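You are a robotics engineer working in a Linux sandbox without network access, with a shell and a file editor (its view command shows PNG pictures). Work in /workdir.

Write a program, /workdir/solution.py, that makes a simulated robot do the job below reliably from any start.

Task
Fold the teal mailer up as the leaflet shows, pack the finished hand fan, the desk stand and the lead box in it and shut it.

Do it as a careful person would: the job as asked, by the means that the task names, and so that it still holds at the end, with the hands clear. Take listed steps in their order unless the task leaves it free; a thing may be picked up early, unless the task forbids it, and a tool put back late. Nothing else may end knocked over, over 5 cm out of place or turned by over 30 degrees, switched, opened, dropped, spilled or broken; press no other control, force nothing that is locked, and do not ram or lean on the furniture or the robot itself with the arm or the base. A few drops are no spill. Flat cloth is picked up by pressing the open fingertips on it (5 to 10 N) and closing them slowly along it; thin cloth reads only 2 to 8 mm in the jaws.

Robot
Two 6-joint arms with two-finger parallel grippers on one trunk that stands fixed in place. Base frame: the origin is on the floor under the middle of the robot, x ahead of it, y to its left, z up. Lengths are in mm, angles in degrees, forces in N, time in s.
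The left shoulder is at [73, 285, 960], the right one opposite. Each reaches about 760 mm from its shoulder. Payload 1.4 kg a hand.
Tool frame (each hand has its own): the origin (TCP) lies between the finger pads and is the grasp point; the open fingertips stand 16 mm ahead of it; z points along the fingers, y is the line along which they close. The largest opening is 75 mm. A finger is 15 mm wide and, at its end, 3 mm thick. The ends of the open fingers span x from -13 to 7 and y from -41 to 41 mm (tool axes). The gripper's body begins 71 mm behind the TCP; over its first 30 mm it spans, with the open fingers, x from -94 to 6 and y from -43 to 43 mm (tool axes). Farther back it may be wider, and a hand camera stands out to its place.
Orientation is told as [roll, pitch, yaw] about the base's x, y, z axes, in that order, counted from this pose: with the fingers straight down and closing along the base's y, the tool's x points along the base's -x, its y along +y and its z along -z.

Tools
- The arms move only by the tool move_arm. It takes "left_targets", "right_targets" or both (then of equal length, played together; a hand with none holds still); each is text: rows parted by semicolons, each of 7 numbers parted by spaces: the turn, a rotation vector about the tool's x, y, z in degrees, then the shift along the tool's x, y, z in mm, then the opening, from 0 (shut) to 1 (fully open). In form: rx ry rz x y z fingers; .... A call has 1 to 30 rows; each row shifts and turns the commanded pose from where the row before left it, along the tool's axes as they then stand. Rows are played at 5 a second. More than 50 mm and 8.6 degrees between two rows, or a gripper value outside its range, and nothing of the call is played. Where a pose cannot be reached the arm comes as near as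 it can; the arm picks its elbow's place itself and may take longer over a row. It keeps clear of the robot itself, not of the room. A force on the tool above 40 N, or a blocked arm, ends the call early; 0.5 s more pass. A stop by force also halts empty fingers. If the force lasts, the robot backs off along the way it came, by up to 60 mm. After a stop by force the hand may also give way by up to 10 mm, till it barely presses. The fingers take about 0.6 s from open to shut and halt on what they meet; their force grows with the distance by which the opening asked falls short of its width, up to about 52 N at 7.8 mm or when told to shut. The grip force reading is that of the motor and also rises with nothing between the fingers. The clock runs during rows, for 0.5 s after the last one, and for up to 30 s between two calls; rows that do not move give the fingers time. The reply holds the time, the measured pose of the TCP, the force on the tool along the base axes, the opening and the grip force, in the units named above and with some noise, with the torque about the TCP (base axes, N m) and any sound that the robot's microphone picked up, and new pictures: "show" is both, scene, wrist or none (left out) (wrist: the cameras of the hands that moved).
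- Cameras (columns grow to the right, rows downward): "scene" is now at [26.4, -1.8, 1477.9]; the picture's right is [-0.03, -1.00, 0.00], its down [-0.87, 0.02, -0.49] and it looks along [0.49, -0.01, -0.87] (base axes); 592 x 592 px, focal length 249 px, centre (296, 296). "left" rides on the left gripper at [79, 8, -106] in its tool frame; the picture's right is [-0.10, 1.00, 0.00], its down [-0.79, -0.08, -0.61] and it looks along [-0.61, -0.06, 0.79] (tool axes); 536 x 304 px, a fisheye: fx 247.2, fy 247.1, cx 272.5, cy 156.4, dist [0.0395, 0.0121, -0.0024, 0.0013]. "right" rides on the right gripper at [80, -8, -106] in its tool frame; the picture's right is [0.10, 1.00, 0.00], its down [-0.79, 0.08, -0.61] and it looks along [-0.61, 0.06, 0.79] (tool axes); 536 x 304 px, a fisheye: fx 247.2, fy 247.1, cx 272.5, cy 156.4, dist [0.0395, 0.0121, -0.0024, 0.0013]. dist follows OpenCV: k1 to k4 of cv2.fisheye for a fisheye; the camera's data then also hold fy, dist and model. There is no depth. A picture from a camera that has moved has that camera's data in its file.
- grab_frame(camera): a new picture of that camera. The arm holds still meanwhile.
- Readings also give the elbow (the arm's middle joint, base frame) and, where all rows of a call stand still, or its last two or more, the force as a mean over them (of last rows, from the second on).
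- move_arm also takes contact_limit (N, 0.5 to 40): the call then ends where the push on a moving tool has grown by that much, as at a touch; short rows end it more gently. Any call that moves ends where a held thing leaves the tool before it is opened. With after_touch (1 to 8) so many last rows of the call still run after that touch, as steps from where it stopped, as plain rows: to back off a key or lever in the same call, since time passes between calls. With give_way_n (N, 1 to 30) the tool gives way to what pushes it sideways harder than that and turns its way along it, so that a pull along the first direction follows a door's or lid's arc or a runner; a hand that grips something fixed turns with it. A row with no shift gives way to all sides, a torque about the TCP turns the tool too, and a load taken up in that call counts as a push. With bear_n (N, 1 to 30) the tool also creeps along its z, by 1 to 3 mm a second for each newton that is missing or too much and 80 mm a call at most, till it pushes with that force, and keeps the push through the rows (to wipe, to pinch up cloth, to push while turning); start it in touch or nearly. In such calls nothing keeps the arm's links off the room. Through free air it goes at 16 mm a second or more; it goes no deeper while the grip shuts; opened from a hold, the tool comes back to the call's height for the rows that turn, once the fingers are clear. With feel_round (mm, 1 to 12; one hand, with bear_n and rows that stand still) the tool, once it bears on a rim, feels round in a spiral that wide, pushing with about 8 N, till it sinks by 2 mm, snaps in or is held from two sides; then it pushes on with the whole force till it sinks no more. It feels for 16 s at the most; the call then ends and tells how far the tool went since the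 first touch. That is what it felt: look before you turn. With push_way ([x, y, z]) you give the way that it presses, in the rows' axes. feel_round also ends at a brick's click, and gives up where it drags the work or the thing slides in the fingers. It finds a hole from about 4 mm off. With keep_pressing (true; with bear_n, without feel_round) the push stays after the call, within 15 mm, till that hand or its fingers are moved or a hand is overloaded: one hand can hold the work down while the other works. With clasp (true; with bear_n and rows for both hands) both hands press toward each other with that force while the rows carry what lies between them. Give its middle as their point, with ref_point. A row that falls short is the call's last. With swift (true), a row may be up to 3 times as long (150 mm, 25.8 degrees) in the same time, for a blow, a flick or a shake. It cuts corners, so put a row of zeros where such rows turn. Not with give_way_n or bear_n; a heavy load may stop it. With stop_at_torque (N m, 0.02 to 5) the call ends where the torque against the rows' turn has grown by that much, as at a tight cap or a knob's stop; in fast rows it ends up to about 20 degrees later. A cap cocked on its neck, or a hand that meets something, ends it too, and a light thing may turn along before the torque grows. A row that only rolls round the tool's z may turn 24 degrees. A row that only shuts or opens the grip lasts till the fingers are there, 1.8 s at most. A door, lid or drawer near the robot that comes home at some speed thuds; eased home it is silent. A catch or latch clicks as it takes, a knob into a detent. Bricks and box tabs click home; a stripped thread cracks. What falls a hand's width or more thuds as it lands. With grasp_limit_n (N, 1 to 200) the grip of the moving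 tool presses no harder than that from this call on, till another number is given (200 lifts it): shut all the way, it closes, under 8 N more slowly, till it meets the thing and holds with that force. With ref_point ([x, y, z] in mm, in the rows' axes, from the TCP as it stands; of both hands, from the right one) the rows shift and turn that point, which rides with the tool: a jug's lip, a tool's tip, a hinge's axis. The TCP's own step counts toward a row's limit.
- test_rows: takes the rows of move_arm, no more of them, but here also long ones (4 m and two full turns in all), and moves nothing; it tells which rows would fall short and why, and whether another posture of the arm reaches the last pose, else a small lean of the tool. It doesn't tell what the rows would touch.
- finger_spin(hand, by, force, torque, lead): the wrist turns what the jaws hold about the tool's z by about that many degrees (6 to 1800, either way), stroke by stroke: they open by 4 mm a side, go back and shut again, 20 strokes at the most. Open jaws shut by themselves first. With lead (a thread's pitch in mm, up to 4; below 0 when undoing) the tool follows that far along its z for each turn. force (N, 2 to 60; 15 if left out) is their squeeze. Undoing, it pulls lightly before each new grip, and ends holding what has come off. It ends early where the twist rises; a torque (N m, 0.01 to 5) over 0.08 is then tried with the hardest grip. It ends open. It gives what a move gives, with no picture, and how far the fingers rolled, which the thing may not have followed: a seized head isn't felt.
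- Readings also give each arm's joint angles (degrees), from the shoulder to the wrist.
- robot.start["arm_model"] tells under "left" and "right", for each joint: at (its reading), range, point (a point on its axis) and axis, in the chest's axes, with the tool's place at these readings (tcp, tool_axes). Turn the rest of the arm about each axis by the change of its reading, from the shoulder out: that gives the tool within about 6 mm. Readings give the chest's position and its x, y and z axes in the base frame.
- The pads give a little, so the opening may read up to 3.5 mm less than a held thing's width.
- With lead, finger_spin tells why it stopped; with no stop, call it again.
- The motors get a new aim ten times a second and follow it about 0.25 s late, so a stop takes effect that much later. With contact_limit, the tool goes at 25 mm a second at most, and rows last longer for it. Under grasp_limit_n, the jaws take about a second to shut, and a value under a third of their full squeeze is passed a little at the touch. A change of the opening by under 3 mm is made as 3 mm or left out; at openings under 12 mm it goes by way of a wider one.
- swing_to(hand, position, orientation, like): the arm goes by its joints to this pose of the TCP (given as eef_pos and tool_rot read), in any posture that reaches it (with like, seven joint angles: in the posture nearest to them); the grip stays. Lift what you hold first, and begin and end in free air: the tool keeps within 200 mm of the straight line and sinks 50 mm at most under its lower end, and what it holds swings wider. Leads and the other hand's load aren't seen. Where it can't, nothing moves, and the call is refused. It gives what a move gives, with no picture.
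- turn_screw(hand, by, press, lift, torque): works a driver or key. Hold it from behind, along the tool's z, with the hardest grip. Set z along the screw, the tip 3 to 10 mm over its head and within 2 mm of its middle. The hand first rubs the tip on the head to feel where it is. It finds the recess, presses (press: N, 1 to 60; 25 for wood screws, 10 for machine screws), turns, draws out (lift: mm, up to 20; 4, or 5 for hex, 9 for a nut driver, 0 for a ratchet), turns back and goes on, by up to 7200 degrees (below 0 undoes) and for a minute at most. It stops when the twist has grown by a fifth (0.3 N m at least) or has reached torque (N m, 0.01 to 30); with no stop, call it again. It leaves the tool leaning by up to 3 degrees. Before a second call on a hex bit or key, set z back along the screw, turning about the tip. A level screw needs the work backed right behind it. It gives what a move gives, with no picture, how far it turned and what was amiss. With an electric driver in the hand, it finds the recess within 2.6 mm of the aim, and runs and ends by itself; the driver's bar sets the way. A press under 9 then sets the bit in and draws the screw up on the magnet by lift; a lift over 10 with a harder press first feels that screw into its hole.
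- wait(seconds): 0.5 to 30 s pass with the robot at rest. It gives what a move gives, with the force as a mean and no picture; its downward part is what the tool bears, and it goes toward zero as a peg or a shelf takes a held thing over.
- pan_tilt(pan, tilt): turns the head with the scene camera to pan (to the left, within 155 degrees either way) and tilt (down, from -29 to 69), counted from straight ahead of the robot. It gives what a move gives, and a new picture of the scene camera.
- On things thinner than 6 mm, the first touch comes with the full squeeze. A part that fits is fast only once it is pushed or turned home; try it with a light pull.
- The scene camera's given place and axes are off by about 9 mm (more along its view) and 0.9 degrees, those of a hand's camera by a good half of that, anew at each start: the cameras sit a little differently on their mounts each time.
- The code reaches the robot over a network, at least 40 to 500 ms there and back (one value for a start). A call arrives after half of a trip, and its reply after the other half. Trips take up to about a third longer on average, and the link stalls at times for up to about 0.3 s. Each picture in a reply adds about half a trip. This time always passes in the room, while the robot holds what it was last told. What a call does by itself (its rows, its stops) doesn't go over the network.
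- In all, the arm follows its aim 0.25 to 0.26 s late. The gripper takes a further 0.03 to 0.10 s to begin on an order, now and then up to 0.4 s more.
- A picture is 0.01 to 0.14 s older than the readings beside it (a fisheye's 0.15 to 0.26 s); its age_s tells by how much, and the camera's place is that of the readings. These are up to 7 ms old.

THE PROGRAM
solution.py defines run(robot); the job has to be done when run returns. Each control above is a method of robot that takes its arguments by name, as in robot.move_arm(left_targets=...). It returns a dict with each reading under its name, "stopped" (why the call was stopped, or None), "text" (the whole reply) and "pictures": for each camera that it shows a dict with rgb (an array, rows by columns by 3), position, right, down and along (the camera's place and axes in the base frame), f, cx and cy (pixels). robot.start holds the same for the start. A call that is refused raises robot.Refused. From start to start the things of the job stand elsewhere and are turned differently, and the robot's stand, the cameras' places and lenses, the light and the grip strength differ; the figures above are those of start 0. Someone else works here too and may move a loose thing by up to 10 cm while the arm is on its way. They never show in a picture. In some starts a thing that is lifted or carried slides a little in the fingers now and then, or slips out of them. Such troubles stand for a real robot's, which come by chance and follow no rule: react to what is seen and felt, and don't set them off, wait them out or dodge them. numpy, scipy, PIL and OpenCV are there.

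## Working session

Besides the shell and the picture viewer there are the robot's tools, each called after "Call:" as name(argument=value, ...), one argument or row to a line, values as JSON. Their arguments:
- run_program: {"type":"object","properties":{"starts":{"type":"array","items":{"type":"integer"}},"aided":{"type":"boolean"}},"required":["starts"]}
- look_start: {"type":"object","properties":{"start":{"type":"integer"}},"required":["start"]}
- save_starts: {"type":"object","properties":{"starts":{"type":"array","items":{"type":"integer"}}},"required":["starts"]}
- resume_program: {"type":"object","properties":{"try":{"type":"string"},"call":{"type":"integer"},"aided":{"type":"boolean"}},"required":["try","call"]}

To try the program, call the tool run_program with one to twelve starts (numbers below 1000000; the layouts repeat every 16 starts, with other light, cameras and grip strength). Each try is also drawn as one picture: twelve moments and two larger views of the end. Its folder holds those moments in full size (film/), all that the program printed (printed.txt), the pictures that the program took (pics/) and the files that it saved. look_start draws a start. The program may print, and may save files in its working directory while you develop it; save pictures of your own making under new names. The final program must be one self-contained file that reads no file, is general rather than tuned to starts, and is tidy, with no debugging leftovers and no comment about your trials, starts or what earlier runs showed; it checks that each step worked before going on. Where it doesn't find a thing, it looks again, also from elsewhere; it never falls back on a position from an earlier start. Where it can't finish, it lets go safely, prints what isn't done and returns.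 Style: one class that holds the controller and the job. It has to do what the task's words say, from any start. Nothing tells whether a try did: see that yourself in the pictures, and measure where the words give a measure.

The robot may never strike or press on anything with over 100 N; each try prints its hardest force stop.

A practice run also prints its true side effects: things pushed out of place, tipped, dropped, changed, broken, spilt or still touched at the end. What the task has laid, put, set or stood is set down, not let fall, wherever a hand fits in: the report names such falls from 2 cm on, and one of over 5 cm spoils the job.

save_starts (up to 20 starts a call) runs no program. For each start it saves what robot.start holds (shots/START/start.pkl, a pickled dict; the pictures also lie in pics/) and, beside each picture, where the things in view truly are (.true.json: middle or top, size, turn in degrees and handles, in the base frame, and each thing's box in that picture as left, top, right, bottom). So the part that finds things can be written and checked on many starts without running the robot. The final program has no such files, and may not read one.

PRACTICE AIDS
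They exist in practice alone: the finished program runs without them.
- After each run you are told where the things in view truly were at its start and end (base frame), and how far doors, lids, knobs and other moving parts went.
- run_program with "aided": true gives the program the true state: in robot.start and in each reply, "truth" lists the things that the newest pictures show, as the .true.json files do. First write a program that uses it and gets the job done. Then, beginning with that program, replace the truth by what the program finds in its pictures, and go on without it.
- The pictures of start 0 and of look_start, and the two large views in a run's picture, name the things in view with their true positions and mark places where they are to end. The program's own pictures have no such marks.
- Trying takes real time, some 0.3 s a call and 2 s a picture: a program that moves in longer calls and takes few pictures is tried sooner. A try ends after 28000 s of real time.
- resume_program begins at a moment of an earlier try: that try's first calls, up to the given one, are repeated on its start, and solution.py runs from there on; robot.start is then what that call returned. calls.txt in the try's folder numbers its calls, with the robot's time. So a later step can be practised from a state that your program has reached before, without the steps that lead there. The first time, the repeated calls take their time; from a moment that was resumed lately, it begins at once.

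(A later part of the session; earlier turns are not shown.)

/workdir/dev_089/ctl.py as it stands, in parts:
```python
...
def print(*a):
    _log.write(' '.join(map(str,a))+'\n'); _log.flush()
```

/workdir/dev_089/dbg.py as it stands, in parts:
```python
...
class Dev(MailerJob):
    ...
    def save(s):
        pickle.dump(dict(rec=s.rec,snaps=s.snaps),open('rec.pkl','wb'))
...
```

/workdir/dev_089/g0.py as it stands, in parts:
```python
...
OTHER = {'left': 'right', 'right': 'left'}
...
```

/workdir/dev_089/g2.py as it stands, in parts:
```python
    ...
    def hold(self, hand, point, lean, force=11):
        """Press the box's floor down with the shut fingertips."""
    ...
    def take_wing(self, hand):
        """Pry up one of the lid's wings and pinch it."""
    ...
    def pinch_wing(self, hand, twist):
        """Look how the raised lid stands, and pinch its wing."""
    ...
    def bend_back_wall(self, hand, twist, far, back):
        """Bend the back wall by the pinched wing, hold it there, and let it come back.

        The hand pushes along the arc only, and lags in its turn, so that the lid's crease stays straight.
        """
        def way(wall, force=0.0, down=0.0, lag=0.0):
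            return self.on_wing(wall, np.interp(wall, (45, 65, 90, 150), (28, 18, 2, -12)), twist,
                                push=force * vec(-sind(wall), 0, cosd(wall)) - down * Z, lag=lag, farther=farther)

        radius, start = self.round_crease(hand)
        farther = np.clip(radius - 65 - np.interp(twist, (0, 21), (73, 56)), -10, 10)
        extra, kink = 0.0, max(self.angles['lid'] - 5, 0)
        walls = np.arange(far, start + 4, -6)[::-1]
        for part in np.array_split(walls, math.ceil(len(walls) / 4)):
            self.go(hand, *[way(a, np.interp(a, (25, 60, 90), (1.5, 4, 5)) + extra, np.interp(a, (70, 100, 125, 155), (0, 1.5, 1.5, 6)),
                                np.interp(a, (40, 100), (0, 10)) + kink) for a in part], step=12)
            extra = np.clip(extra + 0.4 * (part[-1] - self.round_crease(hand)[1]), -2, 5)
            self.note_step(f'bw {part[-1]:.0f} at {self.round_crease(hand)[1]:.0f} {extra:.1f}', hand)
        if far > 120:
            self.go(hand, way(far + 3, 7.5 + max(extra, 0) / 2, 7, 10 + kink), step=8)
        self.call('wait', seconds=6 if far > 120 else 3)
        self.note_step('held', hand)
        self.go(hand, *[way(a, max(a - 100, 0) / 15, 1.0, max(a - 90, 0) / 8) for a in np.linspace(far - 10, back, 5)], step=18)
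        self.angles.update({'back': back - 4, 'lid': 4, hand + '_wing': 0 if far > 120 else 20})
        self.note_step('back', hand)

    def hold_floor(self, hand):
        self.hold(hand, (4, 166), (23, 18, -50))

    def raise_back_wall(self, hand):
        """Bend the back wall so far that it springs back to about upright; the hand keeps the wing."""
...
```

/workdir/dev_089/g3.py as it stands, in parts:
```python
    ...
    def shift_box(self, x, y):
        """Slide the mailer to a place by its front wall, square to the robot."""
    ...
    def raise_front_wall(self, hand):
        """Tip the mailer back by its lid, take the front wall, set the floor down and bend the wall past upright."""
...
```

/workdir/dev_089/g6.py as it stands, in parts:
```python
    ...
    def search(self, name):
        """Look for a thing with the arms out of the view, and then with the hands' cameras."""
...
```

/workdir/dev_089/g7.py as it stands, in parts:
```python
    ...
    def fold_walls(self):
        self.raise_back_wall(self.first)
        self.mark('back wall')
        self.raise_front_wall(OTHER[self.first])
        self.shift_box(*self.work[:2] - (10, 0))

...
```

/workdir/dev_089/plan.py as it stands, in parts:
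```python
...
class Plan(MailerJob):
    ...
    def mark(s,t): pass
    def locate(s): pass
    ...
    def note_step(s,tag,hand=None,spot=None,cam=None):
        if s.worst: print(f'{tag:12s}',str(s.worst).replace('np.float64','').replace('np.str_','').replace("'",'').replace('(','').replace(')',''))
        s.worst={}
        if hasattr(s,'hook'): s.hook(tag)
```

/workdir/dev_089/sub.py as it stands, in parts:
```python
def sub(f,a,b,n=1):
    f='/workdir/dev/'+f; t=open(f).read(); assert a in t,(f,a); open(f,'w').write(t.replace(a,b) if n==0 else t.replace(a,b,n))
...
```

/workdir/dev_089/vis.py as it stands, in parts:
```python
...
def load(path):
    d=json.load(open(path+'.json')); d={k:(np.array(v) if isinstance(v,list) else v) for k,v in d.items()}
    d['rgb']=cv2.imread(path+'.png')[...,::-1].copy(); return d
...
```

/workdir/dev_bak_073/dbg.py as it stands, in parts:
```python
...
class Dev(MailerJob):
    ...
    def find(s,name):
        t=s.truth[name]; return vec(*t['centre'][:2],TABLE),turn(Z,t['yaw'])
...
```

View /workdir/runs/089_start36/film.png

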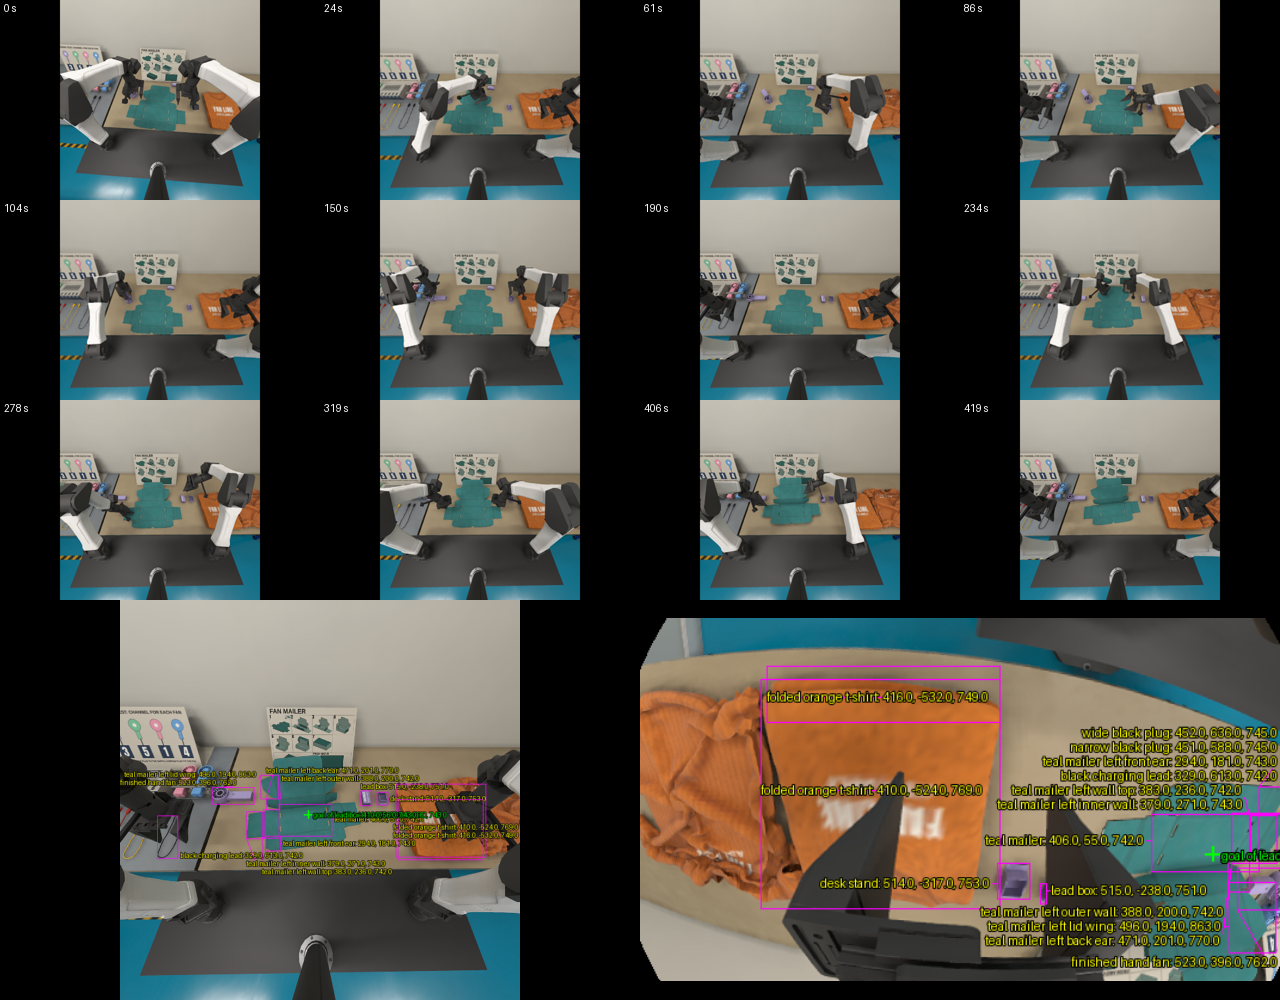

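```bash
cd /workdir && for d in runs/08[69]_start*; do echo "== $d"; awk '/MARK prepare/{p=1} /MARK back wall/{exit} p' $d/log.txt | grep -E "wing again|bw 1[0-9][0-9] at|held|locate.*back=|#" | awk '/wing again/{n++} n>=2' | sed -E 's/ +/ /g; s/\[ /[/g; s/(-?[0-9]+)\.[0-9]? /\1 /g; s/(-?[0-9]+)\.[0-9]? ?\]/\1]/g; s/ o=.*//; s/locate\[[0-9]+\] d=.*q 0 0//; s/^\[[0-9]+\] //' | grep -vE "bw 10[0-9]|bw 11[0-9]|bw 140" | cut -c1-130 ; done | head -150
```

```text
== runs/086_start16
wing again: l [152 99 74] e=[-4 -15 1] r=11 F=[-1 -0 0]
bw 158 at 156 -1.3: l [-56 107 51] e=[-15 -9 5] r=4 F=[-2 -3 11 ]
held: l [-63 107 38] e=[-20 -8 -2] r=3 F=[-0 -7 9]
 locate[172] d= [7 -1 ] -3 q 0.88 0.07 back=83-2 lid=6+2 | box 381 -49 756 7 6 bw=83 lbe=-11 lwing=-9 l=6 rbe=-10 rfe=4 row=4 rwt=
== runs/086_start17
wing again: r [146 -115 63] e=[-11 0 -6] r=9 F=[-1 0 3]
bw 134 at 134 -2.0: r [-21 -114 85] e=[-11 1 6] r=3 F=[-3 -5 11]
bw 158 at 152 0.3: r [-42 -112 54] e=[-8 3 10] r=4 F=[-4 -6 12]
held: r [-52 -113 41] e=[-15 3 2] r=3 F=[-2 -3 12]
 locate[207] d= [3 2] 0 q 0.91 0.05 back=36+47 lid=3+3 | box 373 59 748 1 3 lbe=-19 lfe=3 low=3 l=3 rbe=-19 rwing=-3 
== runs/086_start18
wing again: l [156 115 60] e=[-6 -0 -2] r=11 F=[-0 1 2]
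bw 134 at 132 0.0: l [-18 116 90] e=[-8 0 9] r=3 F=[-2 10 11]
bw 158 at 152 2.6: l [-42 116 56] e=[-6 0 12] r=4 F=[-3 14 14]
held: l [-50 117 44] e=[-11 1 5 ] r=3 F=[-2 10 14]
 locate[207] d= [3 -1] -0 q 0.91 0.05 back=30+55 lid=2+3 | box 373 -42 745 1 2 lbe=-19 l=2 rbe=-19 
== runs/086_start19
wing again: r [159 -114 65] e=[0 0 -3] r=1 F=[3 -0 -0]
bw 134 at 135 -1.1: r [-29 -114 92] e=[-14 2 7 ] r=4 F=[-3 -8 13 ]
bw 158 at 152 1.4: r [-53 -112 61] e=[-12 3 14] r=4 F=[-3 -12 14]
held: r [-49 -110 51] e=[-5 6 10] r=7 F=[-7 -7 17]
 locate[196] d= [4 -0 ] 1 q 0.91 0.05 back=33+51 lid=4+4 | box 365 62 747 -8 3 lbe=-15 lfe=3 low=3 l=4 rbe=-15 rwing=-5 
== runs/086_start20
wing again: r [155 -116 63] e=[-4 -0 -3] r=0 F=[5 -0 0]
bw 134 at 135 -1.3: r [-26 -114 88] e=[-14 2 5] r=3 F=[-3 -5 14]
bw 158 at 153 0.9: r [-49 -113 57] e=[-10 3 11] r=3 F=[-2 -7 11]
held: r [-55 -113 48] e=[-14 3 8] r=4 F=[-3 -4 14]
 locate[190] d= [3 -0] 0 q 0.91 0.05 back=31+51 lid=5+2 | box 355 47 748 -5 3 lbe=-14 lfe=3 low=3 l=5 rbe=-14 rwing=-4 
== runs/086_start21
wing again: r [164 -111 78] e=[2 4 14] r=12 F=[5 -0 2]
bw 134 at 134 -2.0: r [-37 -110 102] e=[-15 5 9] r=4 F=[-3 -4 11]
bw 158 at 154 -0.3: r [-62 -109 61] e=[-10 7 10] r=5 F=[-3 -5 11]
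 # 157 right hand out of reach, row 3 (row 3: the arm would meet the robot's body; short by 3 mm and 0 degrees)
held: r [-70 -109 50] e=[-2 0 -3 ] r=0 F=[-1 -1 11]
 .05 back=33+48 lid=3+5 | box 364 37 748 -2 3 lbe=-13 lfe=3 low=3 l=3 rbe=-13 rwing=-4 
== runs/086_start22
wing again: l [155 112 64] e=[-5 -2 -1] r=13 F=[2 1 2]
bw 134 at 129 0.5: l [-17 115 98] e=[-5 -0 16] r=4 F=[-5 8 15 ]
bw 158 at 152 2.8: l [-48 113 57] e=[-10 -2 12] r=5 F=[-6 8 16]
held: l [-56 113 44] e=[-16 -2 4] r=4 F=[-3 9 13]
 locate[206] d= [4 -0] -0 q 0.91 0.05 back=29+57 lid=4-2 | box 376 -40 747 0 3 lbe=-22 lwing=-2 l=4 rbe=-22 rfe=2 row=3 
== runs/086_start23
wing again: r [155 -115 65] e=[-1 0 -5] r=3 F=[4 -0 -0]
bw 134 at 134 -1.4: r [-21 -116 87] e=[-8 0 4] r=2 F=[-5 -6 12]
bw 158 at 152 1.1: r [-43 -116 57] e=[-4 0 11] r=3 F=[-4 -6 13]
 # 187 right hand out of reach, row 3 (row 3: the arm would meet the robot's body; short by 6 mm and 1 degrees)
held: r [-56 -116 37] e=[-5 0 -9] r=1 F=[-0 -5 12]
 locate[190] d= [2 -0] 0 q 0.91 0.06 back=35+69 lid=2-26 | box 383 47 746 -5 2 lbe=-32 lfe=2 low=2 l=2 rbe=-32 rwing=-2 
== runs/086_start25
wing again: r [156 -111 75] e=[-2 4 5] r=0 F=[-4 1 -0]
bw 158 at 153 0.1: r [-53 -110 59] e=[-7 5 10] r=3 F=[-3 -4 12]
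 # 178 right hand out of reach, row 2 (row 2: the arm would meet the robot's body; short by 8 mm and 1 degrees)
held: r [-59 -107 50] e=[-11 8 8 ] r=4 F=[-4 -5 16]
 .07 back=33+68 lid=1-22 | box 355 51 750 -2 4 lbe=-31 lfe=4 low=4 rbe=-31 rwing=-5 
== runs/086_start26
wing again: r [157 -115 79] e=[1 -0 7] r=0 F=[-1 -0 3 ]
 # 181 right hand out of reach, row 6 (row 6: the arm would meet the robot's body; short by 4 mm and 2 degrees)
bw 158 at 153 1.6: r [-57 -113 61] e=[0 0 -0] r=0 F=[-4 -3 13]
 # 182 right hand out of reach, row 1 (row 1: the arm would meet the robot's body; short by 5 mm and 1 degrees)
 # 183 right hand out of reach, row 1 (row 1: the arm would meet the robot's body; short by 13 mm and 2 degrees)
 # 184 right hand out of reach, row 1 (row 1: the arm would meet the robot's body; short by 26 mm and 4 degrees)
 # 185 right hand out of reach, row 1 (row 1: the arm would meet the robot's body; short by 38 mm and 6 degrees)
held: r [-61 -114 56] e=[-0 -0 -1] r=0 F=[-0 -2 8]
 locate[188] d= [3 0] 0 q 0.92 0.05 back=35+49 lid=4+4 | box 381 109 747 -5 3 lbe=-11 lfe=3 low=3 l=4 rbe=-11 rwing=-4 
== runs/086_start27
wing again: r [162 -114 84] e=[0 1 19] r=13 F=[1 -0 0]
bw 158 at 153 0.7: r [-64 -110 63] e=[-10 6 12] r=5 F=[-2 -6 11]
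held: r [-72 -110 52] e=[-17 5 7] r=4 F=[-1 -3 12 ]
 locate[161] d= [3 1] 0 q 0.91 0.05 back=33+52 lid=2+2 | box 371 45 747 0 3 lbe=-15 lfe=3 low=3 l=2 rbe=-15 rwing=-3 
== runs/086_start28
wing again: l [166 112 76] e=[6 -3 7] r=2 F=[-3 -0 0]
bw 134 at 134 -1.2: l [-37 112 100] e=[-13 -4 7] r=4 F=[-4 4 12]
bw 158 at 150 1.8: l [-63 108 71] e=[-10 -8 19] r=5 F=[-5 9 11]
held: l [-65 109 54] e=[-10 -6 9] r=7 F=[-7 6 17 ]
 .06 back=33+46 lid=6+5 | box 372 -48 747 8 3 lbe=-13 lwing=-5 l=6 rbe=-13 rfe=3 row=3 
== runs/089_start23
wing again: r [159 -113 73] e=[3 2 1] r=0 F=[-0 -0 0]
bw 134 at 135 -0.5: r [-31 -112 93] e=[-13 3 4] r=3 F=[-5 -7 14]
bw 158 at 152 1.7: r [-57 -112 61] e=[-10 3 13 ] r=4 F=[-2 -9 11]
 # 189 right hand out of reach, row 2 (row 2: the arm would meet the robot's body; short by 5 mm and 1 degrees)
held: r [-67 -113 45] e=[-18 2 2] r=5 F=[-1 -7 12]
 locate[193] d= [2 -0] 0 q 0.91 0.06 back=34+65 lid=3-19 | box 373 47 746 -7 3 lbe=-30 lfe=2 low=2 l=3 rbe=-30 rwing=-4 
== runs/089_start29
wing again: r [151 -114 77] e=[-5 1 6] r=18 F=[-3 -0 2]
bw 158 at 152 0.9: r [-47 -112 57] e=[-6 4 10] r=4 F=[-4 -5 12]
held: r [-56 -113 43] e=[-13 3 2] r=4 F=[-2 -2 12]
 locate[174] d= [5 0] 1 q 0.91 0.05 back=34+49 lid=5+2 | box 368 110 747 5 3 lbe=-14 lfe=3 low=3 l=5 rbe=-14 rwing=-3 
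== runs/089_start30
wing again: l [160 113 70] e=[0 -2 2] r=2 F=[-0 -1 0]
bw 134 at 133 -1.7: l [-25 116 93] e=[-7 0 5] r=2 F=[-4 6 14]
bw 158 at 154 0.0: l [-53 113 56] e=[-8 -2 8] r=3 F=[-3 7 13]
held: l [-61 113 47] e=[-13 -2 4] r=2 F=[-1 8 12]
 locate[200] d= [6 -0] -2 q 0.91 0.05 back=30+50 lid=6+1 | box 362 -46 751 4 4 lbe=-13 lwing=-4 l=6 rbe=-13 rfe=3 row=3 
== runs/089_start31
wing again: l [154 114 70] e=[-3 -1 0] r=12 F=[0 0 0]
bw 134 at 131 -0.3: l [-20 117 93] e=[-6 0 9] r=2 F=[-4 7 12]
bw 158 at 153 1.9: l [-48 115 57] e=[-8 -0 11] r=4 F=[-3 9 15]
held: l [-57 115 43] e=[-15 -0 3 ] r=3 F=[-2 6 13]
 locate[177] d= [4 -0] -1 q 0.91 0.05 back=34+48 lid=4+2 | box 372 -51 747 1 3 lbe=-20 lwing=-3 l=4 rbe=-20 rfe=3 row=3 
== runs/089_start32
wing again: l [144 95 70 ] e=[-16 -20 4] r=31 F=[4 -1 0]
bw 158 at 157 -0.4: l [-56 101 51 ] e=[-22 -14 7] r=7 F=[-3 -1 12]
held: l [-63 101 40] e=[-26 -14 2 ] r=6 F=[-3 -0 12]
 locate[176] d= [5 -0] -2 q 0.91 0.06 back=70-1 lid=18-0 | box 389 -63 755 3 5 bw=70 lbe=-8 lwing=-10 l=18 rbe=-7 rfe=2 row=3 rwt=
bw 126 at 127 -2.0: l [-9 112 94] e=[-5 -3 -0] r=0 F=[1 -2 3]
bw 144 at 142 -1.3: l [-40 107 78 ] e=[-11 -9 7] r=4 F=[-3 -0 11]
bw 162 at 158 0.4: l [-62 102 50 ] e=[-17 -13 11] r=7 F=[-4 -2 12]
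held: l [-68 104 40] e=[-20 -12 7] r=7 F=[-3 -3 12]
 locate[184] d= [9 -1 ] -3 q 0.89 0.06 back=77-1 lid=12-0 | box 376 -61 758 8 7 bw=77 lbe=-12 lwing=-10 l=12 rbe=-9 rfe=3 row=4 rw
== runs/089_start33
wing again: r [161 -111 74] e=[1 4 5] r=15 F=[0 -1 4]
bw 134 at 131 -0.4: r [-25 -115 101] e=[-6 0 12] r=2 F=[-3 -5 10]
bw 158 at 153 1.6: r [-55 -113 59] e=[-9 2 11 ] r=4 F=[-2 -7 11]
held: r [-64 -114 47] e=[-15 1 4] r=4 F=[-2 -7 12]
 locate[198] d= [5 1] 1 q 0.91 0.05 back=35+46 lid=5+3 | box 381 59 748 1 3 lbe=-16 lfe=3 low=3 l=5 rbe=-16 rwing=-3 
== runs/089_start34
wing again: l [160 114 69] e=[-1 -1 4] r=9 F=[1 0 1]
bw 134 at 133 -1.2: l [-26 116 96] e=[-9 -0 9 ] r=3 F=[-4 8 9]
bw 158 at 153 0.9: l [-52 115 59] e=[-8 -0 11] r=4 F=[-2 9 10]
 # 193 left hand out of reach, row 3 (row 3: the arm would meet the robot's body; short by 6 mm and 1 degrees)
held: l [-58 115 49] e=[-2 -0 -3] r=0 F=[-3 6 12]
 locate[196] d= [3 -1] -1 q 0.91 0.05 back=31+52 lid=5+2 | box 367 -42 747 3 3 lbe=-15 lwing=-3 l=5 rbe=-15 rfe=3 row=3 
== runs/089_start35
wing again: r [155 -113 70 ] e=[-0 2 -2] r=0 F=[4 -1 1]
bw 134 at 134 -1.0: r [-27 -113 91] e=[-12 2 6] r=3 F=[-4 -5 14]
bw 158 at 149 2.5: r [-50 -110 66] e=[-8 5 19] r=4 F=[-3 -8 11]
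held: r [-47 -108 53] e=[-3 8 12] r=7 F=[-7 -5 19 ]
 locate[213] d= [4 1] 1 q 0.91 0.05 back=34+50 lid=4+3 | box 369 60 747 -7 3 lbe=-22 lfe=3 low=3 l=4 rbe=-22 rwing=-5 
== runs/089_start36
wing again: r [158 -114 56] e=[-7 1 -3] r=7 F=[-3 -0 0]
bw 122 at 116 0.2: r [12 -121 102] e=[5 -5 9 ] r=1 F=[0 -5 10]
 # 205 stopped in row 7 (right hand): the arm was blocked; 
bw 158 at 131 5.0: r [-1 -119 78 ] e=[1 0 3] r=1 F=[0 -1 0]
 # 207 right hand out of reach, row 9 (row 9: the arm would meet the robot's body; short by 9 mm and 2 degrees) stopped in row 10 
held: r [-3 -119 77] e=[1 0 2] r=0 F=[1 -0 -0]
 locate[211] d= [7 -3] 2 q 0.91 0.06 back=30+16 lid=59-17 | box 342 50 757 -12 7 bw=30 lbe=2 lfe=4 low=4 lwt=3 l=59 rwing=-9 
bw 138 at 142 -2.0: r [-49 -111 83] e=[-26 4 4 ] r=7 F=[0 4 10]
bw 162 at 153 1.5: r [-82 -99 70] e=[-34 16 32] r=13 F=[-6 -4 22]
held: r [-89 -100 56 ] e=[-41 15 23] r=14 F=[-7 2 16]
 # 218 right hand out of reach, row 3 (row 3: the arm would meet the robot's body; short by 5 mm and 3 degrees)
 # 219 right hand out of reach, row 1 (row 1: the arm would meet the robot's body; short by 12 mm and 5 degrees)
 # 220 right hand out of reach, row 1 (row 1: the arm would meet the robot's body; short by 14 mm and 6 degrees)
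 # 221 right hand out of reach, row 1 (row 1: the arm would meet the robot's body; short by 25 mm and 7 degrees)
 locate[223] d= [3 -1] 0 q 0.89 0.07 back=30+67 lid=1-17 | box 336 52 748 -16 3 lbe=-36 lfe=3 low=3 rbe=-36 rwing=-8 
== runs/089_start37
wing again: r [160 -112 73] e=[-1 3 8] r=10 F=[-3 -0 1]
bw 134 at 134 -2.0: r [-33 -110 99] e=[-15 5 10] r=4 F=[-3 -4 12 ]
bw 158 at 154 -0.5: r [-60 -108 59 ] e=[-14 8 10] r=5 F=[-2 -4 10]
 # 158 right hand out of reach, row 3 (row 3: the arm would meet the robot's body; short by 5 mm and 1 degrees)
```

```bash
cd /workdir && python3 - <<'E'
from PIL import Image
ims=[Image.open(f'runs/089_start36/pics/{n}_scene.png').crop((170,170,420,370)).resize((625,500),Image.LANCZOS) for n in (224,242,255,258)]
W=Image.new('RGB',(1250,1000))
for i,m in enumerate(ims): W.paste(m,((i%2)*625,(i//2)*500))
W.save('view/a.png')
E
```

```text
(no output)
```

View /workdir/view/a.png

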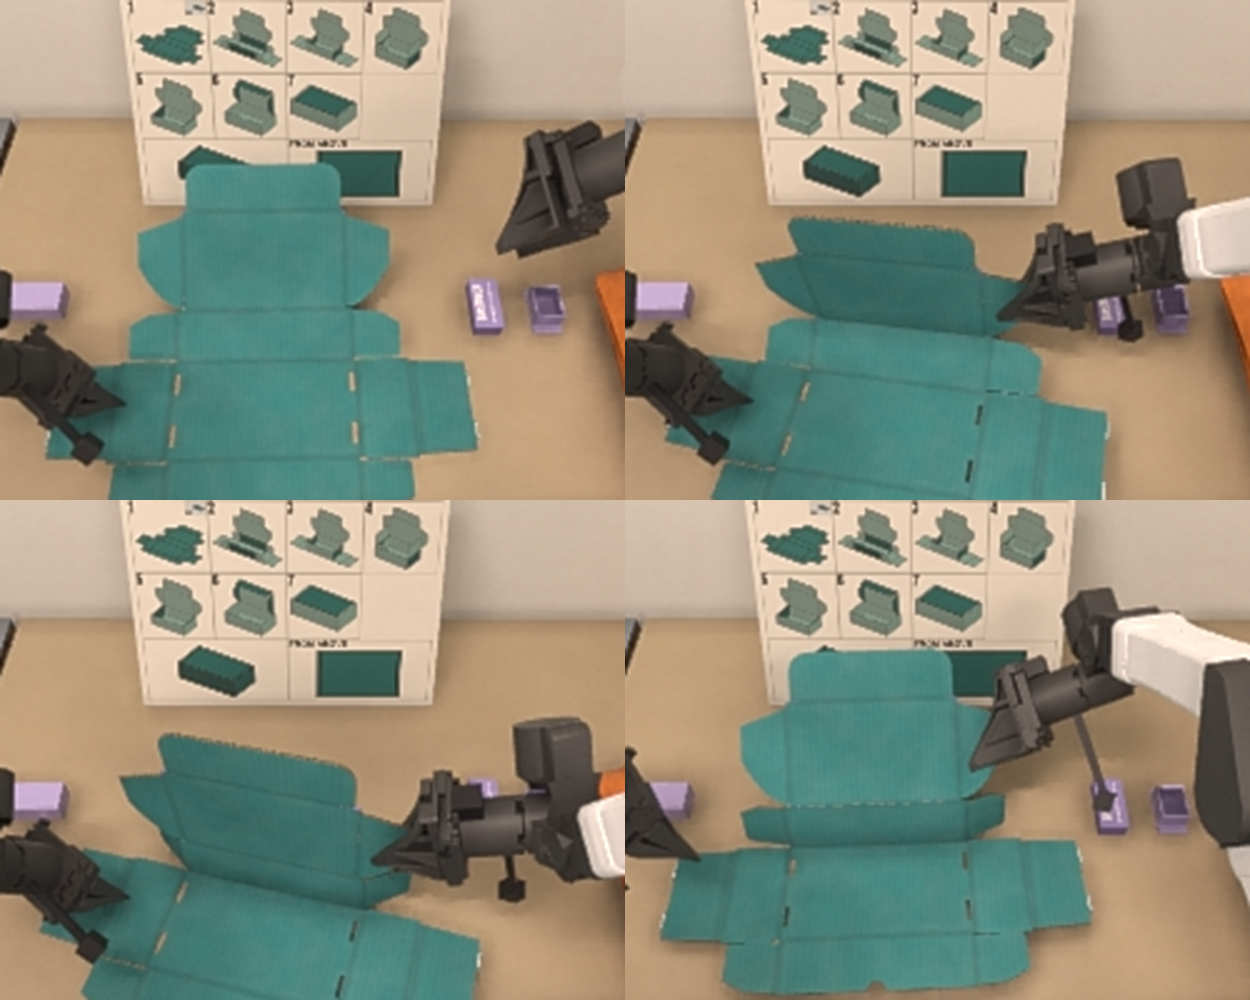

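```bash
cd /workdir && cat > /tmp/q.py <<'E'
import glob,pickle,re,numpy as np
for d in sorted(glob.glob('runs/08[569]_start*')):
    L=open(d+'/log.txt').read()
    seg=L[L.find('MARK prepare'):]
    rec={x['n']:x for x in pickle.load(open(d+'/rec.pkl','rb'))['rec']}
    m=re.findall(r'\[(\d+)\] bw (\d+) at (\d+) \S+ ([lr])',seg)
    hand='left' if m[0][3]=='r' else 'right'; w='right' if hand=='left' else 'left'
    out=[]
    for n,a,b,_ in m:
        if 70<=int(a)<=112: out.append(f"{a}:{rec[int(n)]['r'][hand+'_wrist_force'][2]:.0f}/{rec[int(n)]['r'][w+'_wrist_force'][0]:.0f}")
    loc=[l for l in seg[:seg.find('tipped:')+400].split('\n') if 'locate' in l and 'back=' in l]
    s=[]
    for l in loc[1:]:
        b=re.search(r'back=(-?\d+)([+-]\d+)',l); li=re.search(r' lid=(-?\d+)([+-]\d+)',l); bx=re.search(r'box (\d+) (-?\d+) \d+ (-?\d+)',l); tl=re.search(r' l=(-?\d+)',l); fl=re.search(r'floor=(-?\d+)([+-]\d+)',l); tb=re.search(r' bw=(-?\d+)',l)
        s.append((f"F{int(fl[1])}/{int(fl[1])+int(fl[2])} " if fl else '')+f"b{int(b[1])+int(b[2])}"+(f"({tb[1]})" if tb else '')+(f" l{int(li[1])+int(li[2])}" if li else '')+(f"({tl[1]})" if tl else '')+(f" x{bx[1]} y{bx[3]}" if bx else ''))
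    print(d[5:].replace('start',''),' '.join(out),'|',' ; '.join(s))
E
python3 /tmp/q.py | grep -v "^085"
```

```text
Traceback (most recent call last):
  File "/tmp/q.py", line 7, in <module>
    hand='left' if m[0][3]=='r' else 'right'; w='right' if hand=='left' else 'left'
                   ~^^^
IndexError: list index out of range
```

```bash
cd /workdir && sed -i 's/08\[569\]/08[69]/; s/at (\\d+) \\S+ (\[lr\])/at (\\d+) \\S+ ([lr])/' /tmp/q.py && python3 /tmp/q.py
```

```text
086_16 72:16/4 90:17/4 92:13/3 | b35 l0 x400 y1 ; b34(35) l1 x400 y1 ; b81(83) l8(6) x381 y7 ; F34/33 b70(70) x374 y-3 ; b71(73) x365 y-4
086_17 72:16/5 90:15/5 86:14/4 110:14/3 | b34 l3 x383 y4 ; b32(36) l4 x383 y4 ; b83 l6(3) x373 y1 ; F35/36 b71(72)(-3) x375 y4 ; b74(76) x363 y5
086_18 72:17/4 90:16/4 86:18/5 110:18/2 | b31 l3(4) x322 y5 ; b28(30) l3 x377 y-1 ; b85 l5(2) x373 y1 ; F35/36 b70(71) x375 y-3 ; b76(76) x368 y-3
086_19 72:15/4 90:15/4 86:15/3 110:15/3 | b31 l3(4) x369 y-4 ; b31(33) l4(4) x369 y-4 ; b84 l8(4) x365 y-8 ; F36/38 b71(71) x371 y3 ; b74(74) x355 y3
086_20 72:14/4 90:16/4 86:16/5 110:18/2 | b32 l2(5) x364 y-1 ; b31(31) l3(5) x364 y-1 ; b82 l7(5) x355 y-5 ; F37/38 b70(70) x364 y6 ; b73(73) x355 y6
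086_21 72:14/5 90:15/2 86:15/5 110:14/2 | b29 l2 x374 y2 ; b29(33) l3 x374 y2 ; b81 l8(3) x364 y-2 ; F35/35 b68(69) x358 y3 ; b74(74) x350 y3
086_22 72:14/4 90:16/5 86:15/4 110:16/3 | b34 l2(6) x321 y0 ; b30(29) l3 x383 y-3 ; b86 l2(4) x376 y0 ; F38/39 b72(72) x366 y-6 ; b76(77) x352 y-6
086_23 72:19/4 90:18/4 86:17/5 110:17/3 | b33 l2 x390 y-2 ; b32(35) l3 x390 y-2 ; b104 l-24(2) x383 y-5 ; F35/36 b71(72)(-2) x373 y3 ; b76(78) x365 y2
086_25 72:15/5 90:15/4 92:14/5 | b34 l1(2) x368 y3 ; b32(33) l1(2) x368 y3 ; b101 l-21 x355 y-2 ; F38/39 b72(73) x367 y6 ; b77(79) x354 y6
086_26 72:15/3 90:15/4 92:17/4 | b34 l2(3) x388 y-2 ; b34(35) l3(3) x388 y-2 ; b84 l8(4) x381 y-5 ; F32/33 b68(69) x362 y3 ; b72(74) x357 y2
086_27 72:14/4 90:14/2 92:14/6 | b29 l4 x378 y3 ; b28(33) l4 x378 y3 ; b85 l4(2) x371 y0 ; F33/35 b68(70) x357 y3 ; b75(75) x353 y2
086_28 72:15/4 90:16/3 86:15/4 110:16/2 | b33 l3(5) x380 y4 ; b31(33) l3(5) x380 y4 ; b79 l11(6) x372 y8 ; F36/37 b71(70)(2) x364 y-1 ; b75(74) x353 y0
089_23 72:16/4 90:18/3 86:16/4 110:16/2 | b34 l3(5) x381 y-4 ; b33(34) l4(5) x381 y-4 ; b99 l-16(3) x373 y-7 ; F36/38 b72(73) x369 y2 ; b77(78) x360 y1
089_29 72:15/5 90:16/4 92:15/6 | b34 l2(4) x376 y8 ; b32(34) l3(4) x376 y8 ; b83 l7(5) x368 y5 ; F39/40 b72(71)(2) x362 y5 ; b75(73) x351 y5
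089_30 72:14/5 90:15/4 86:13/5 110:12/3 | b33 l2(5) x325 y4 ; b31(30) l2 x374 y-1 ; b80 l7(6) x362 y4 ; F40/41 b74(71)(2) x367 y-6 ; b75(74) x354 y-6
089_31 72:18/4 90:17/4 86:16/5 110:17/3 | b33 l2(3) x381 y-2 ; b33(34) l2(3) x381 y-2 ; b82 l6(4) x372 y1 ; F36/37 b71(72) x369 y-5 ; b75(77) x354 y-5
089_32 72:16/3 90:18/4 92:15/3 108:13/4 | b31 l3(7) x413 y-5 ; b30(29) l4(7) x413 y-5 ; b69(70) l18(18) x389 y3 ; b76(77) l12(12) x376 y8 ; F39/39 b76(71)(2) x385 y-3 ; b76(74) x373 y-5
089_33 72:16/5 90:16/4 86:16/6 110:16/3 | b32 l3 x391 y4 ; b31(35) l4 x391 y4 ; b81 l8(5) x381 y1 ; F38/39 b72(71) x363 y4 ; b75(75) x346 y4
089_34 72:15/4 90:17/5 86:18/6 110:17/3 | b33 l3(4) x326 y4 ; b30(31) l3 x375 y-1 ; b83 l7(5) x367 y3 ; F37/39 b71(71) x363 y-4 ; b76(75) x353 y-4
089_35 72:15/3 90:16/3 86:15/4 110:18/2 | b34 l3(4) x375 y-3 ; b33(34) l4(4) x375 y-3 ; b84 l7(4) x369 y-7 ; F38/39 b72(71) x363 y5 ; b76(76) x351 y5
089_36 72:14/4 90:15/4 80:16/4 104:15/4 90:18/5 | b29 l4(10) x357 y-3 ; b26(25) l4 x376 y1 ; b46(30) l42(59) x342 y-12 ; b97 l-16 x336 y-16 ; F4/7 b61(75)(-37) x399 y2
089_37 72:14/4 90:14/2 86:13/3 110:13/2 | b30 l3(3) x373 y2 ; b29(31) l3(3) x373 y2 ; b79 l11(6) x360 y-2 ; F35/36 b70(70) x363 y4 ; b75(74) x352 y5
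089_38 72:14/4 90:15/4 86:15/6 110:15/3 | b31 l3(5) x315 y2 ; b28(28) l3 x385 y-2 ; b83 l7(4) x378 y0 ; F36/36 b72(72) x372 y-4 ; b75(75) x363 y-5
089_40 72:16/4 90:16/5 86:16/5 110:16/2 | b34 l4(6) x359 y-3 ; b31(32) l5 x374 y0 ; b85 l6(4) x368 y-2 ; F38/39 b73(72) x370 y4 ; b75(76) x361 y4
```

```bash
cd /workdir && cat dev/mk.py; sed -n 1,130p dev/dbg.py | cut -c1-220; grep -n "hold_floor" -A2 dev/g2.py | head -30; sed -n '/def raise_back_wall/,$p' dev/g2.py
```

```text
#!/usr/bin/env python3
# mk.py exp.py [run_dir call]  -> builds a development solution.py
import sys,pickle,base64,glob
src=''.join(open(f).read() for f in sorted(glob.glob('/workdir/dev/g[0-8].py')))+open('/workdir/dev/dbg.py').read()+'\n'+open('/workdir/dev/'+sys.argv[1]).read()
if len(sys.argv)>2:
    run=sorted(glob.glob(f'/workdir/runs/{sys.argv[2]}*'))[0]
    sn=pickle.load(open(run+'/rec.pkl','rb'))['snaps']; n=int(sys.argv[3]) if len(sys.argv)>3 else max(sn)
    src+='\nSTATE=%r\n'%base64.b64encode(sn[n]).decode(); print(run.split('/')[-1],'call',n)
open('/workdir/solution.py','w').write(src); compile(src,'s','exec')
import pickle, time, base64
np.set_printoptions(precision=1, suppress=True, linewidth=200)
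_log=open('log.txt','w')
def print(*a):
    _log.write(' '.join(map(str,a))+'\n'); _log.flush()
ACTIVE=0
class Dev(MailerJob):
    ncall=0; tough=1
    def __init__(s,robot,state=None):
        s.truth={}; s.rec=[]; s.snaps={}
        super().__init__(robot); s.note(robot.start)
        if state:
            s.__dict__.update(pickle.loads(base64.b64decode(state)))
    def note(s,r):
        for t in (r.get('truth') or []) if r.get('pictures') else []: s.truth[t['name'].replace('teal mailer ','').replace('finished ','')]=dict(t,t=r.get('t'),n=s.ncall+1)
    def snap(s):
        s.snaps[s.ncall]=pickle.dumps({k:v for k,v in s.__dict__.items() if k not in('robot','reading','rec','snaps')})
    def call(s,control,**a):
        r=super().call(control,**a); s.note(r); s.ncall+=1
        extra=[l for l in r['text'].split('\n') if not l.startswith(('t:','left_','right_','chest','head','left joints','right joints','stops so far'))]
        if r.get('stopped') or (extra and control!='grab_frame'): print('  #',s.ncall,re.sub(r'the commanded pose is now the measured one|.the readings are from after the stop.|approached as far as the arm can: |the forc
        s.rec.append(dict(n=s.ncall,control=control,args=a,cmd=dict(s.command),goal=dict(s.goal),push=dict(s.push),heading=dict(s.heading),r={k:v for k,v in r.items() if k!='pictures'},pics={k:{a:b for a,b in v.items() i
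        if (r.get('stopped') and 'force' in r['stopped'] or 'out of reach' in r['text']) and not getattr(s,'tough',0): raise RuntimeError('stop')
        return r
    def play(s,aims,**o):
        r=super().play(aims,**o); s.rec[-1]['cmd']=dict(s.command); return r
    def mark(s,tag):
        s.snap(); print('== MARK',tag,'call',s.ncall,'t',s.reading['t'])
        want={'back wall':{'back wall':72},'fold_walls':{'back wall':70,'front wall':70},'first side':{f'{s.first} inner wall':75,f'{s.first} outer wall':80},
              'fold_sides':{'right inner wall':75,'left inner wall':75,'right outer wall':80,'left outer wall':80},'flap':{'tuck flap':45},'wings':{'left lid wing':40,'right lid wing':40},
              'wings in':{'left lid wing':75,'right lid wing':75,'lid':18}}.get(tag,{})
        for k,v in want.items():
            if s.truth and s.truth[k]['n']>s.ncall-4 and s.truth[k]['now']<v and getattr(s,'strict',1): print(f'BAD {tag}: {k} {s.truth[k]["now"]}')
    def save(s):
        pickle.dump(dict(rec=s.rec,snaps=s.snaps),open('rec.pkl','wb'))
    def ang(s,tag=''):
        t=s.reading['t']; m=s.truth.get('teal mailer')
        if not m: return
        short=lambda n:''.join(w[0] for w in n.split())
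        print(f'[{s.ncall}]',tag,'| box',*(int(v) for v in m['centre']),int(m['yaw']+90),m['tilt'],' '.join(f"{short(n)}={v['now']:.0f}" for n,v in sorted(s.truth.items()) if 'now' in v and v['t']==t and abs(v['now'])>=1
    def rep(s,h,spot=(0,0,16)):
        p,R=s.pose(h); g,G=s.goal[h]
        return f"{h[0]} {s.where(h,spot)} e={s.axes().T@(p+R@vec(*spot)-g-G@vec(*spot))} r={np.linalg.norm(to_rotvec(R@G.T)):.1f} F={s.axes().T@vec(*s.reading[h+'_wrist_force'])} o={s.reading[h+'_opening']}"
    def note_step(s,tag,hand,spot=(0,0,16),cam=None):
        if ACTIVE or tag=='end':
            s.call('grab_frame',camera='scene'); n=s.ncall
            if cam or getattr(s,'wrist',0): s.call('grab_frame',camera=hand)
        s.snap()
        if not s.truth or not (ACTIVE or tag=='end'): return print(f"[{s.ncall}] {tag}:",s.rep(hand,vec(*spot)*vec(1,SIDE[hand],1)))
        m=s.truth['teal mailer']; short=lambda n:''.join(w[0] for w in n.split()).replace('llw','lwing').replace('rlw','rwing')
        t=s.reading['t']
        print(f"[{s.ncall} {t:.0f}s] {tag}:",s.rep(hand,vec(*spot)*vec(1,SIDE[hand],1)),'| box',*(int(v) for v in m['centre']),int(m['yaw']+90),m['tilt'],' '.join(f"{short(k)}={v['now']:.0f}" for k,v in sorted(s.truth.it
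    def tabs(s):
        out=''
        for h in HANDS:
            try: a=np.cumsum([s.truth[f'{h} {n}']['now'] for n in ('outer wall','wall top','inner wall')])
            except KeyError: continue
            if a[2]>240: out+=f" tab{h[0]}={113.3+vec(65,6.7,67)@np.cos(np.radians(a)):.1f},{1.5+vec(65,6.7,67)@np.sin(np.radians(a)):.1f}"
        return out
    def debug(s,*a): print(*a)
    def traced(s,e):
        import traceback; print('EXC' if type(e)!=RuntimeError else 'at',repr(e),[f'{f.name}:{f.lineno}' for f in traceback.extract_tb(e.__traceback__)])
    def truebox(s):
        m=s.truth['teal mailer']; s.origin=vec(*m['centre'][:2],TABLE)+getattr(s,'dO',0); s.yaw=m['yaw']+90+getattr(s,'dY',0)
    def located(s,shown,belied,doubts):
        m=s.truth.get('teal mailer')
        if not m: return print('  locate',s.origin[:2],round(s.yaw,1),round(shown,2),round(belied,2),{k:round(s.angles[k]) for k in doubts})
        yaw=m['yaw']+90; o=vec(*m['centre'][:2],TABLE)+turn(Z,yaw)@vec(-64*(1-cosd(m['tilt'])),0,0)
        def tr(k): return m['tilt'] if k=='floor' else s.truth.get({'front':'front wall','back':'back wall','flap':'tuck flap'}.get(k,k.replace('_wing',' lid wing').replace('_',' ')),{}).get('now',0)
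        print(f'  locate[{s.ncall}] d=',(s.origin-o-getattr(s,'dO',0))[:2],round(s.yaw-yaw-getattr(s,'dY',0),1),'q',round(shown,2),round(belied,2),' '.join(f"{k}={tr(k):.0f}{s.angles[k]-tr(k):+.0f}" for k in doubts),*(()
    def spotted(s,name,pic,x,shown,belied):
        t=s.truth.get(name)
        if not t: return print('  spot',name,pic['name'],x,round(shown,2),round(belied,2))
        per=360 if name==FAN else 180
        print(f'  spot[{s.ncall}]',name,pic['name'],x,'d=',x[:2]-t['centre'][:2]-getattr(s,'dO',vec(0,0))[:2],round((x[2]-t['yaw']+per/2)%per-per/2,1),'q',round(shown,2),round(belied,2))
    def seated(s,name,x,shown,belied,solids,pose):
        t=s.truth.get(name); v=np.vstack(solids(x)); v0=np.vstack(solids(x*0))
        ax=pose[1]@(turn(Y,x[2])@s.seat[1]).T; c=pose[0]-ax@(s.seat[0]+(x[0],0,x[1]))+ax@vec(0,0,{FAN:22,STAND:13,LEAD_BOX:11}[name])
        print(f'  seat[{s.ncall}]',name,x,'q',round(shown,2),round(belied,2),*(('d=',(c-vec(*t['centre'])-getattr(s,'dO',0))@ax,'tilt',t['tilt']) if t else ()))
    def survey(s):
        if s.truth: s.tie()
        super().survey()
    def items(s):
        if not s.truth: return
        m=s.truth['teal mailer']; A=turn(Z,m['yaw']+90)
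        print('   items',{n[-4:]:(*((vec(*s.truth[n]['centre'])-vec(*m['centre'][:2],740))@A).round().astype(int).tolist(),int(s.truth[n]['yaw']-m['yaw']-90),s.truth[n]['tilt']) for n in SHAPES if n in s.truth})
    def two(s,tag,cam=None):
        s.note_step(tag,'left',(0,37.5*s.opening['left']+1,16),cam); print('       ',s.rep('right',(0,-37.5*s.opening['right']-1,16)))
    def tie(s):
        m=s.truth['teal mailer']; s.dO=s.origin-vec(*m['centre'][:2],TABLE); s.dY=s.yaw-m['yaw']-90; print('tie',s.dO,s.dY)
def run(robot):
    s=Dev(robot,globals().get('STATE') if robot.start['t']>1 else None)
    try: exp(s)
    except Exception:
        import traceback,sys; e=sys.exc_info(); print('EXC',repr(e[1]),[f'{f.name}:{f.lineno}' for f in traceback.extract_tb(e[2])])
    s.mark('end'); s.save()
231:    def hold_floor(self, hand):
232-        self.hold(hand, (4, 166), (23, 18, -50))
233-
--
237:        self.hold_floor(OTHER[hand])
238-        self.lift_lid(hand, twist)
239-        twist = np.interp(self.origin[0], (315, 385), (14, 2))
--
248:            self.hold_floor(OTHER[hand])
249-        self.pinch_wing(hand, 21)
250-        for far in (158, 162, 162):
    def raise_back_wall(self, hand):
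        """Bend the back wall so far that it springs back to about upright; the hand keeps the wing."""
        twist = self.take_wing(hand)
        self.hold_floor(OTHER[hand])
        self.lift_lid(hand, twist)
        twist = np.interp(self.origin[0], (315, 385), (14, 2))
        self.pinch_wing(hand, twist)
        self.bend_back_wall(hand, twist, 90, 48)
        self.go(hand, *[self.on_wing(48, 26, twist, 0.5, back=back) for back in (0, 0, 60)], step=16)
        self.locate(back=10, lid=5, **{hand + '_wing': 10})
        if self.origin[0] < self.work[0] - 22 or abs(self.yaw) > 8:
            self.let_go()
            self.note_step('half up', hand)
            self.place_box(self.work)
            self.hold_floor(OTHER[hand])
        self.pinch_wing(hand, 21)
        for far in (158, 162, 162):
            self.bend_back_wall(hand, 21, far, 90)
            self.locate(back=15, lid=15)
            if self.angles['back'] > 74 and self.angles['lid'] < 16:
                return
        raise RuntimeError('the back wall does not stay up')
```

```bash
cd /workdir && cat > /tmp/e.py <<'E'
exec(open('/workdir/dev/sub.py').read())
sub('g2.py',"extra, kink = 0.0, max(self.angles['lid'] - 5, 0)","extra, kink = 0.0, np.clip(self.angles['lid'] - 5, 0, 12)")
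sub('g2.py',"self.hold(hand, (4, 166), (23, 18, -50))","self.hold(hand, (4, 166), (23, 18, -50), 14)")
sub('g2.py','''        """Bend the back wall so far that it springs back to about upright; the hand keeps the wing."""
        twist = self.take_wing(hand)''','''        """Bend the back wall half way up, so that the mailer can lie farther from the robot for the rest."""
        twist = self.take_wing(hand)''')
sub('g2.py','''            self.hold_floor(OTHER[hand])
        self.pinch_wing(hand, 21)
        for far in (158, 162, 162):''','''            self.hold_floor(OTHER[hand])

    def overbend_back_wall(self, hand):
        """Bend the back wall so far that it springs back to about upright; the hand keeps the wing."""
        self.pinch_wing(hand, 21)
        for far in (158, 162, 162):''')
sub('g7.py','''        self.raise_back_wall(self.first)
''','''        self.raise_back_wall(self.first)
        self.overbend_back_wall(self.first)
''')
E
cat dev/sub.py; python3 /tmp/e.py; sed -n '/def fold_walls/,/def fold_sides/p' dev/g7.py
cat > dev/e50.py <<'E'
def exp(s):
    h=s.first
    if s.reading['t']<330:
        s.hold_floor(OTHER[h]); s.overbend_back_wall(h)
    else:
        s.angles.update({'back':86,'lid':4,h+'_wing':0}); s.locate(back=15,lid=15)
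        for far in (162,162):
            s.bend_back_wall(h,21,far,90); s.locate(back=15,lid=15)
            if s.angles['back']>74 and s.angles['lid']<16: break
    s.mark('back wall'); s.raise_front_wall(OTHER[h]); s.shift_box(*s.work[:2]-(10,0)); s.note_step('end','left')
E
python3 dev/mk.py e50.py 089_start36 210
```

```text
def sub(f,a,b,n=1):
    f='/workdir/dev/'+f; t=open(f).read(); assert a in t,(f,a); open(f,'w').write(t.replace(a,b) if n==0 else t.replace(a,b,n))
def cut(f,a,b,new):
    f='/workdir/dev/'+f; t=open(f).read(); i=t.index(a); j=t.index(b,i+1) if b else len(t); open(f,'w').write(t[:i]+new+t[j:])
    def fold_walls(self):
        self.raise_back_wall(self.first)
        self.overbend_back_wall(self.first)
        self.mark('back wall')
        self.raise_front_wall(OTHER[self.first])
        self.shift_box(*self.work[:2] - (10, 0))

    def fold_sides(self):
089_start36 call 210
```

Call:
resume_program(
  try="089_start36",
  call=210,
  aided=true,
)

```text
start 36: the program ran to its end; ended at 494 s after 75 calls; force stops 0; side effects: fan box is still touched; fan box front is still touched; picture: runs/090_start36/film.png
truly, at the start (base frame, mm): teal mailer middle [324.0, 43.0, 741.0], turned -94.0 degrees; finished hand fan middle [546.0, 307.0, 762.0], turned 34.0 degrees; teal mailer inside top [328.0, 43.0, 743.0], turned -94.0 degrees; desk stand middle [421.0, -282.0, 753.0], turned 1.0 degrees; lead box middle [651.0, -131.0, 751.0], turned -96.0 degrees; teal mailer left outer wall middle [333.0, 189.0, 741.0], turned to 0.0 degrees (shut 90.0, open 0.0); teal mailer left wall top middle [335.0, 225.0, 741.0], turned to 0.0 degrees (shut 90.0, open 0.0); teal mailer left inner wall middle [338.0, 260.0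, 741.0], turned to 0.0 degrees (shut 90.0, open 0.0); teal mailer left back ear middle [428.0, 176.0, 741.0], turned to 0.0 degrees (shut 90.0, open 0.0); teal mailer left front ear middle [238.0, 188.0, 741.0], turned to -0.0 degrees (shut 90.0, open 0.0); teal mailer right wall top middle [312.0, -138.0, 741.0], turned to 0.0 degrees (shut 90.0, open 0.0); teal mailer right outer wall middle [315.0, -102.0, 741.0], turned to 0.0 degrees (shut 90.0, open 0.0); teal mailer right inner wall middle [310.0, -173.0, 741.0], turned to 0.0 degrees (shut 90.0, open 0.0); teal mailer right front ear middle [220.0, -89.0, 741.0], turned to -0.0 degrees (shut 90.0, open 0.0); teal mailer back wall middle [420.0, 37.0, 741.0], turned to -0.0 degrees (shut 90.0, open 0.0); teal mailer right back ear middle [410.0, -101.0, 741.0], turned to 0.0 degrees (shut 90.0, open 0.0)
truly, at the end (base frame, mm): teal mailer middle [369.0, 65.0, 743.0], turned -92.0 degrees; finished hand fan middle [523.0, 396.0, 762.0], turned -90.0 degrees; teal mailer inside top [373.0, 65.0, 745.0], turned -92.0 degrees; desk stand middle [514.0, -317.0, 753.0], turned -1.0 degrees; lead box middle [515.0, -238.0, 751.0], turned 0.0 degrees; teal mailer front wall middle [302.0, 68.0, 775.0], turned to 86.2 degrees (shut 90.0, open 0.0); teal mailer left front ear middle [307.0, 207.0, 772.0], turned to -1.3 degrees (shut 90.0, open 0.0); teal mailer left outer wall middle [374.0, 211.0, 742.0], turned to 1.3 degrees (shut 90.0, open 0.0); teal mailer left wall top middle [375.0, 247.0, 742.0], turned to 1.2 degrees (shut 90.0, open 0.0); teal mailer back wall middle [464.0, 62.0, 752.0], turned to 16.1 degrees (shut 90.0, open 0.0); teal mailer left inner wall middle [377.0, 282.0, 744.0], turned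 to 1.1 degrees (shut 90.0, open 0.0); teal mailer right front ear middle [297.0, -70.0, 776.0], turned to -1.2 degrees (shut 90.0, open 0.0); teal mailer left back ear middle [468.0, 200.0, 750.0], turned to 1.3 degrees (shut 90.0, open 0.0); teal mailer right outer wall middle [363.0, -81.0, 744.0], turned to -1.0 degrees (shut 90.0, open 0.0); teal mailer right lid wing middle [518.0, -66.0, 820.0], turned to 1.7 degrees (shut 90.0, open 0.0); teal mailer right inner wall middle [360.0, -152.0, 743.0], turned to -1.1 degrees (shut 90.0, open 0.0)
truly, parts that move: teal mailer left outer wall turns from 90 (shut) to 0 (open) degrees: 0 at the start, -3.5 to 13.2 on the way, 1.3 at the end; teal mailer left wall top turns from 90 (shut) to 0 (open) degrees: 0 at the start, 0 to 5.5 on the way, 1.2 at the end; teal mailer left inner wall turns from 90 (shut) to 0 (open) degrees: 0 at the start, 0 to 1.3 on the way, 1.1 at the end; teal mailer left back ear turns from 90 (shut) to 0 (open) degrees: 0 at the start, -3.4 to 12 on the way, 1.3 at the end; teal mailer left front ear turns from 90 (shut) to 0 (open) degrees: -0 at the start, -7.3 to 12.5 on the way, -1.3 at the end; teal mailer right wall top turns from 90 (shut) to 0 (open) degrees: 0 at the start, -1.4 to 10.1 on the way, -1.4 at the end; teal mailer right outer wall turns from 90 (shut) to 0 (open) degrees: 0 at the start, -13.8 to 4.6 on the way, -1 at the end; teal mailer right inner wall turns from 90 (shut) to 0 (open) degrees: 0 at the start, -1.4 to 0 on the way, -1.1 at the end
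```

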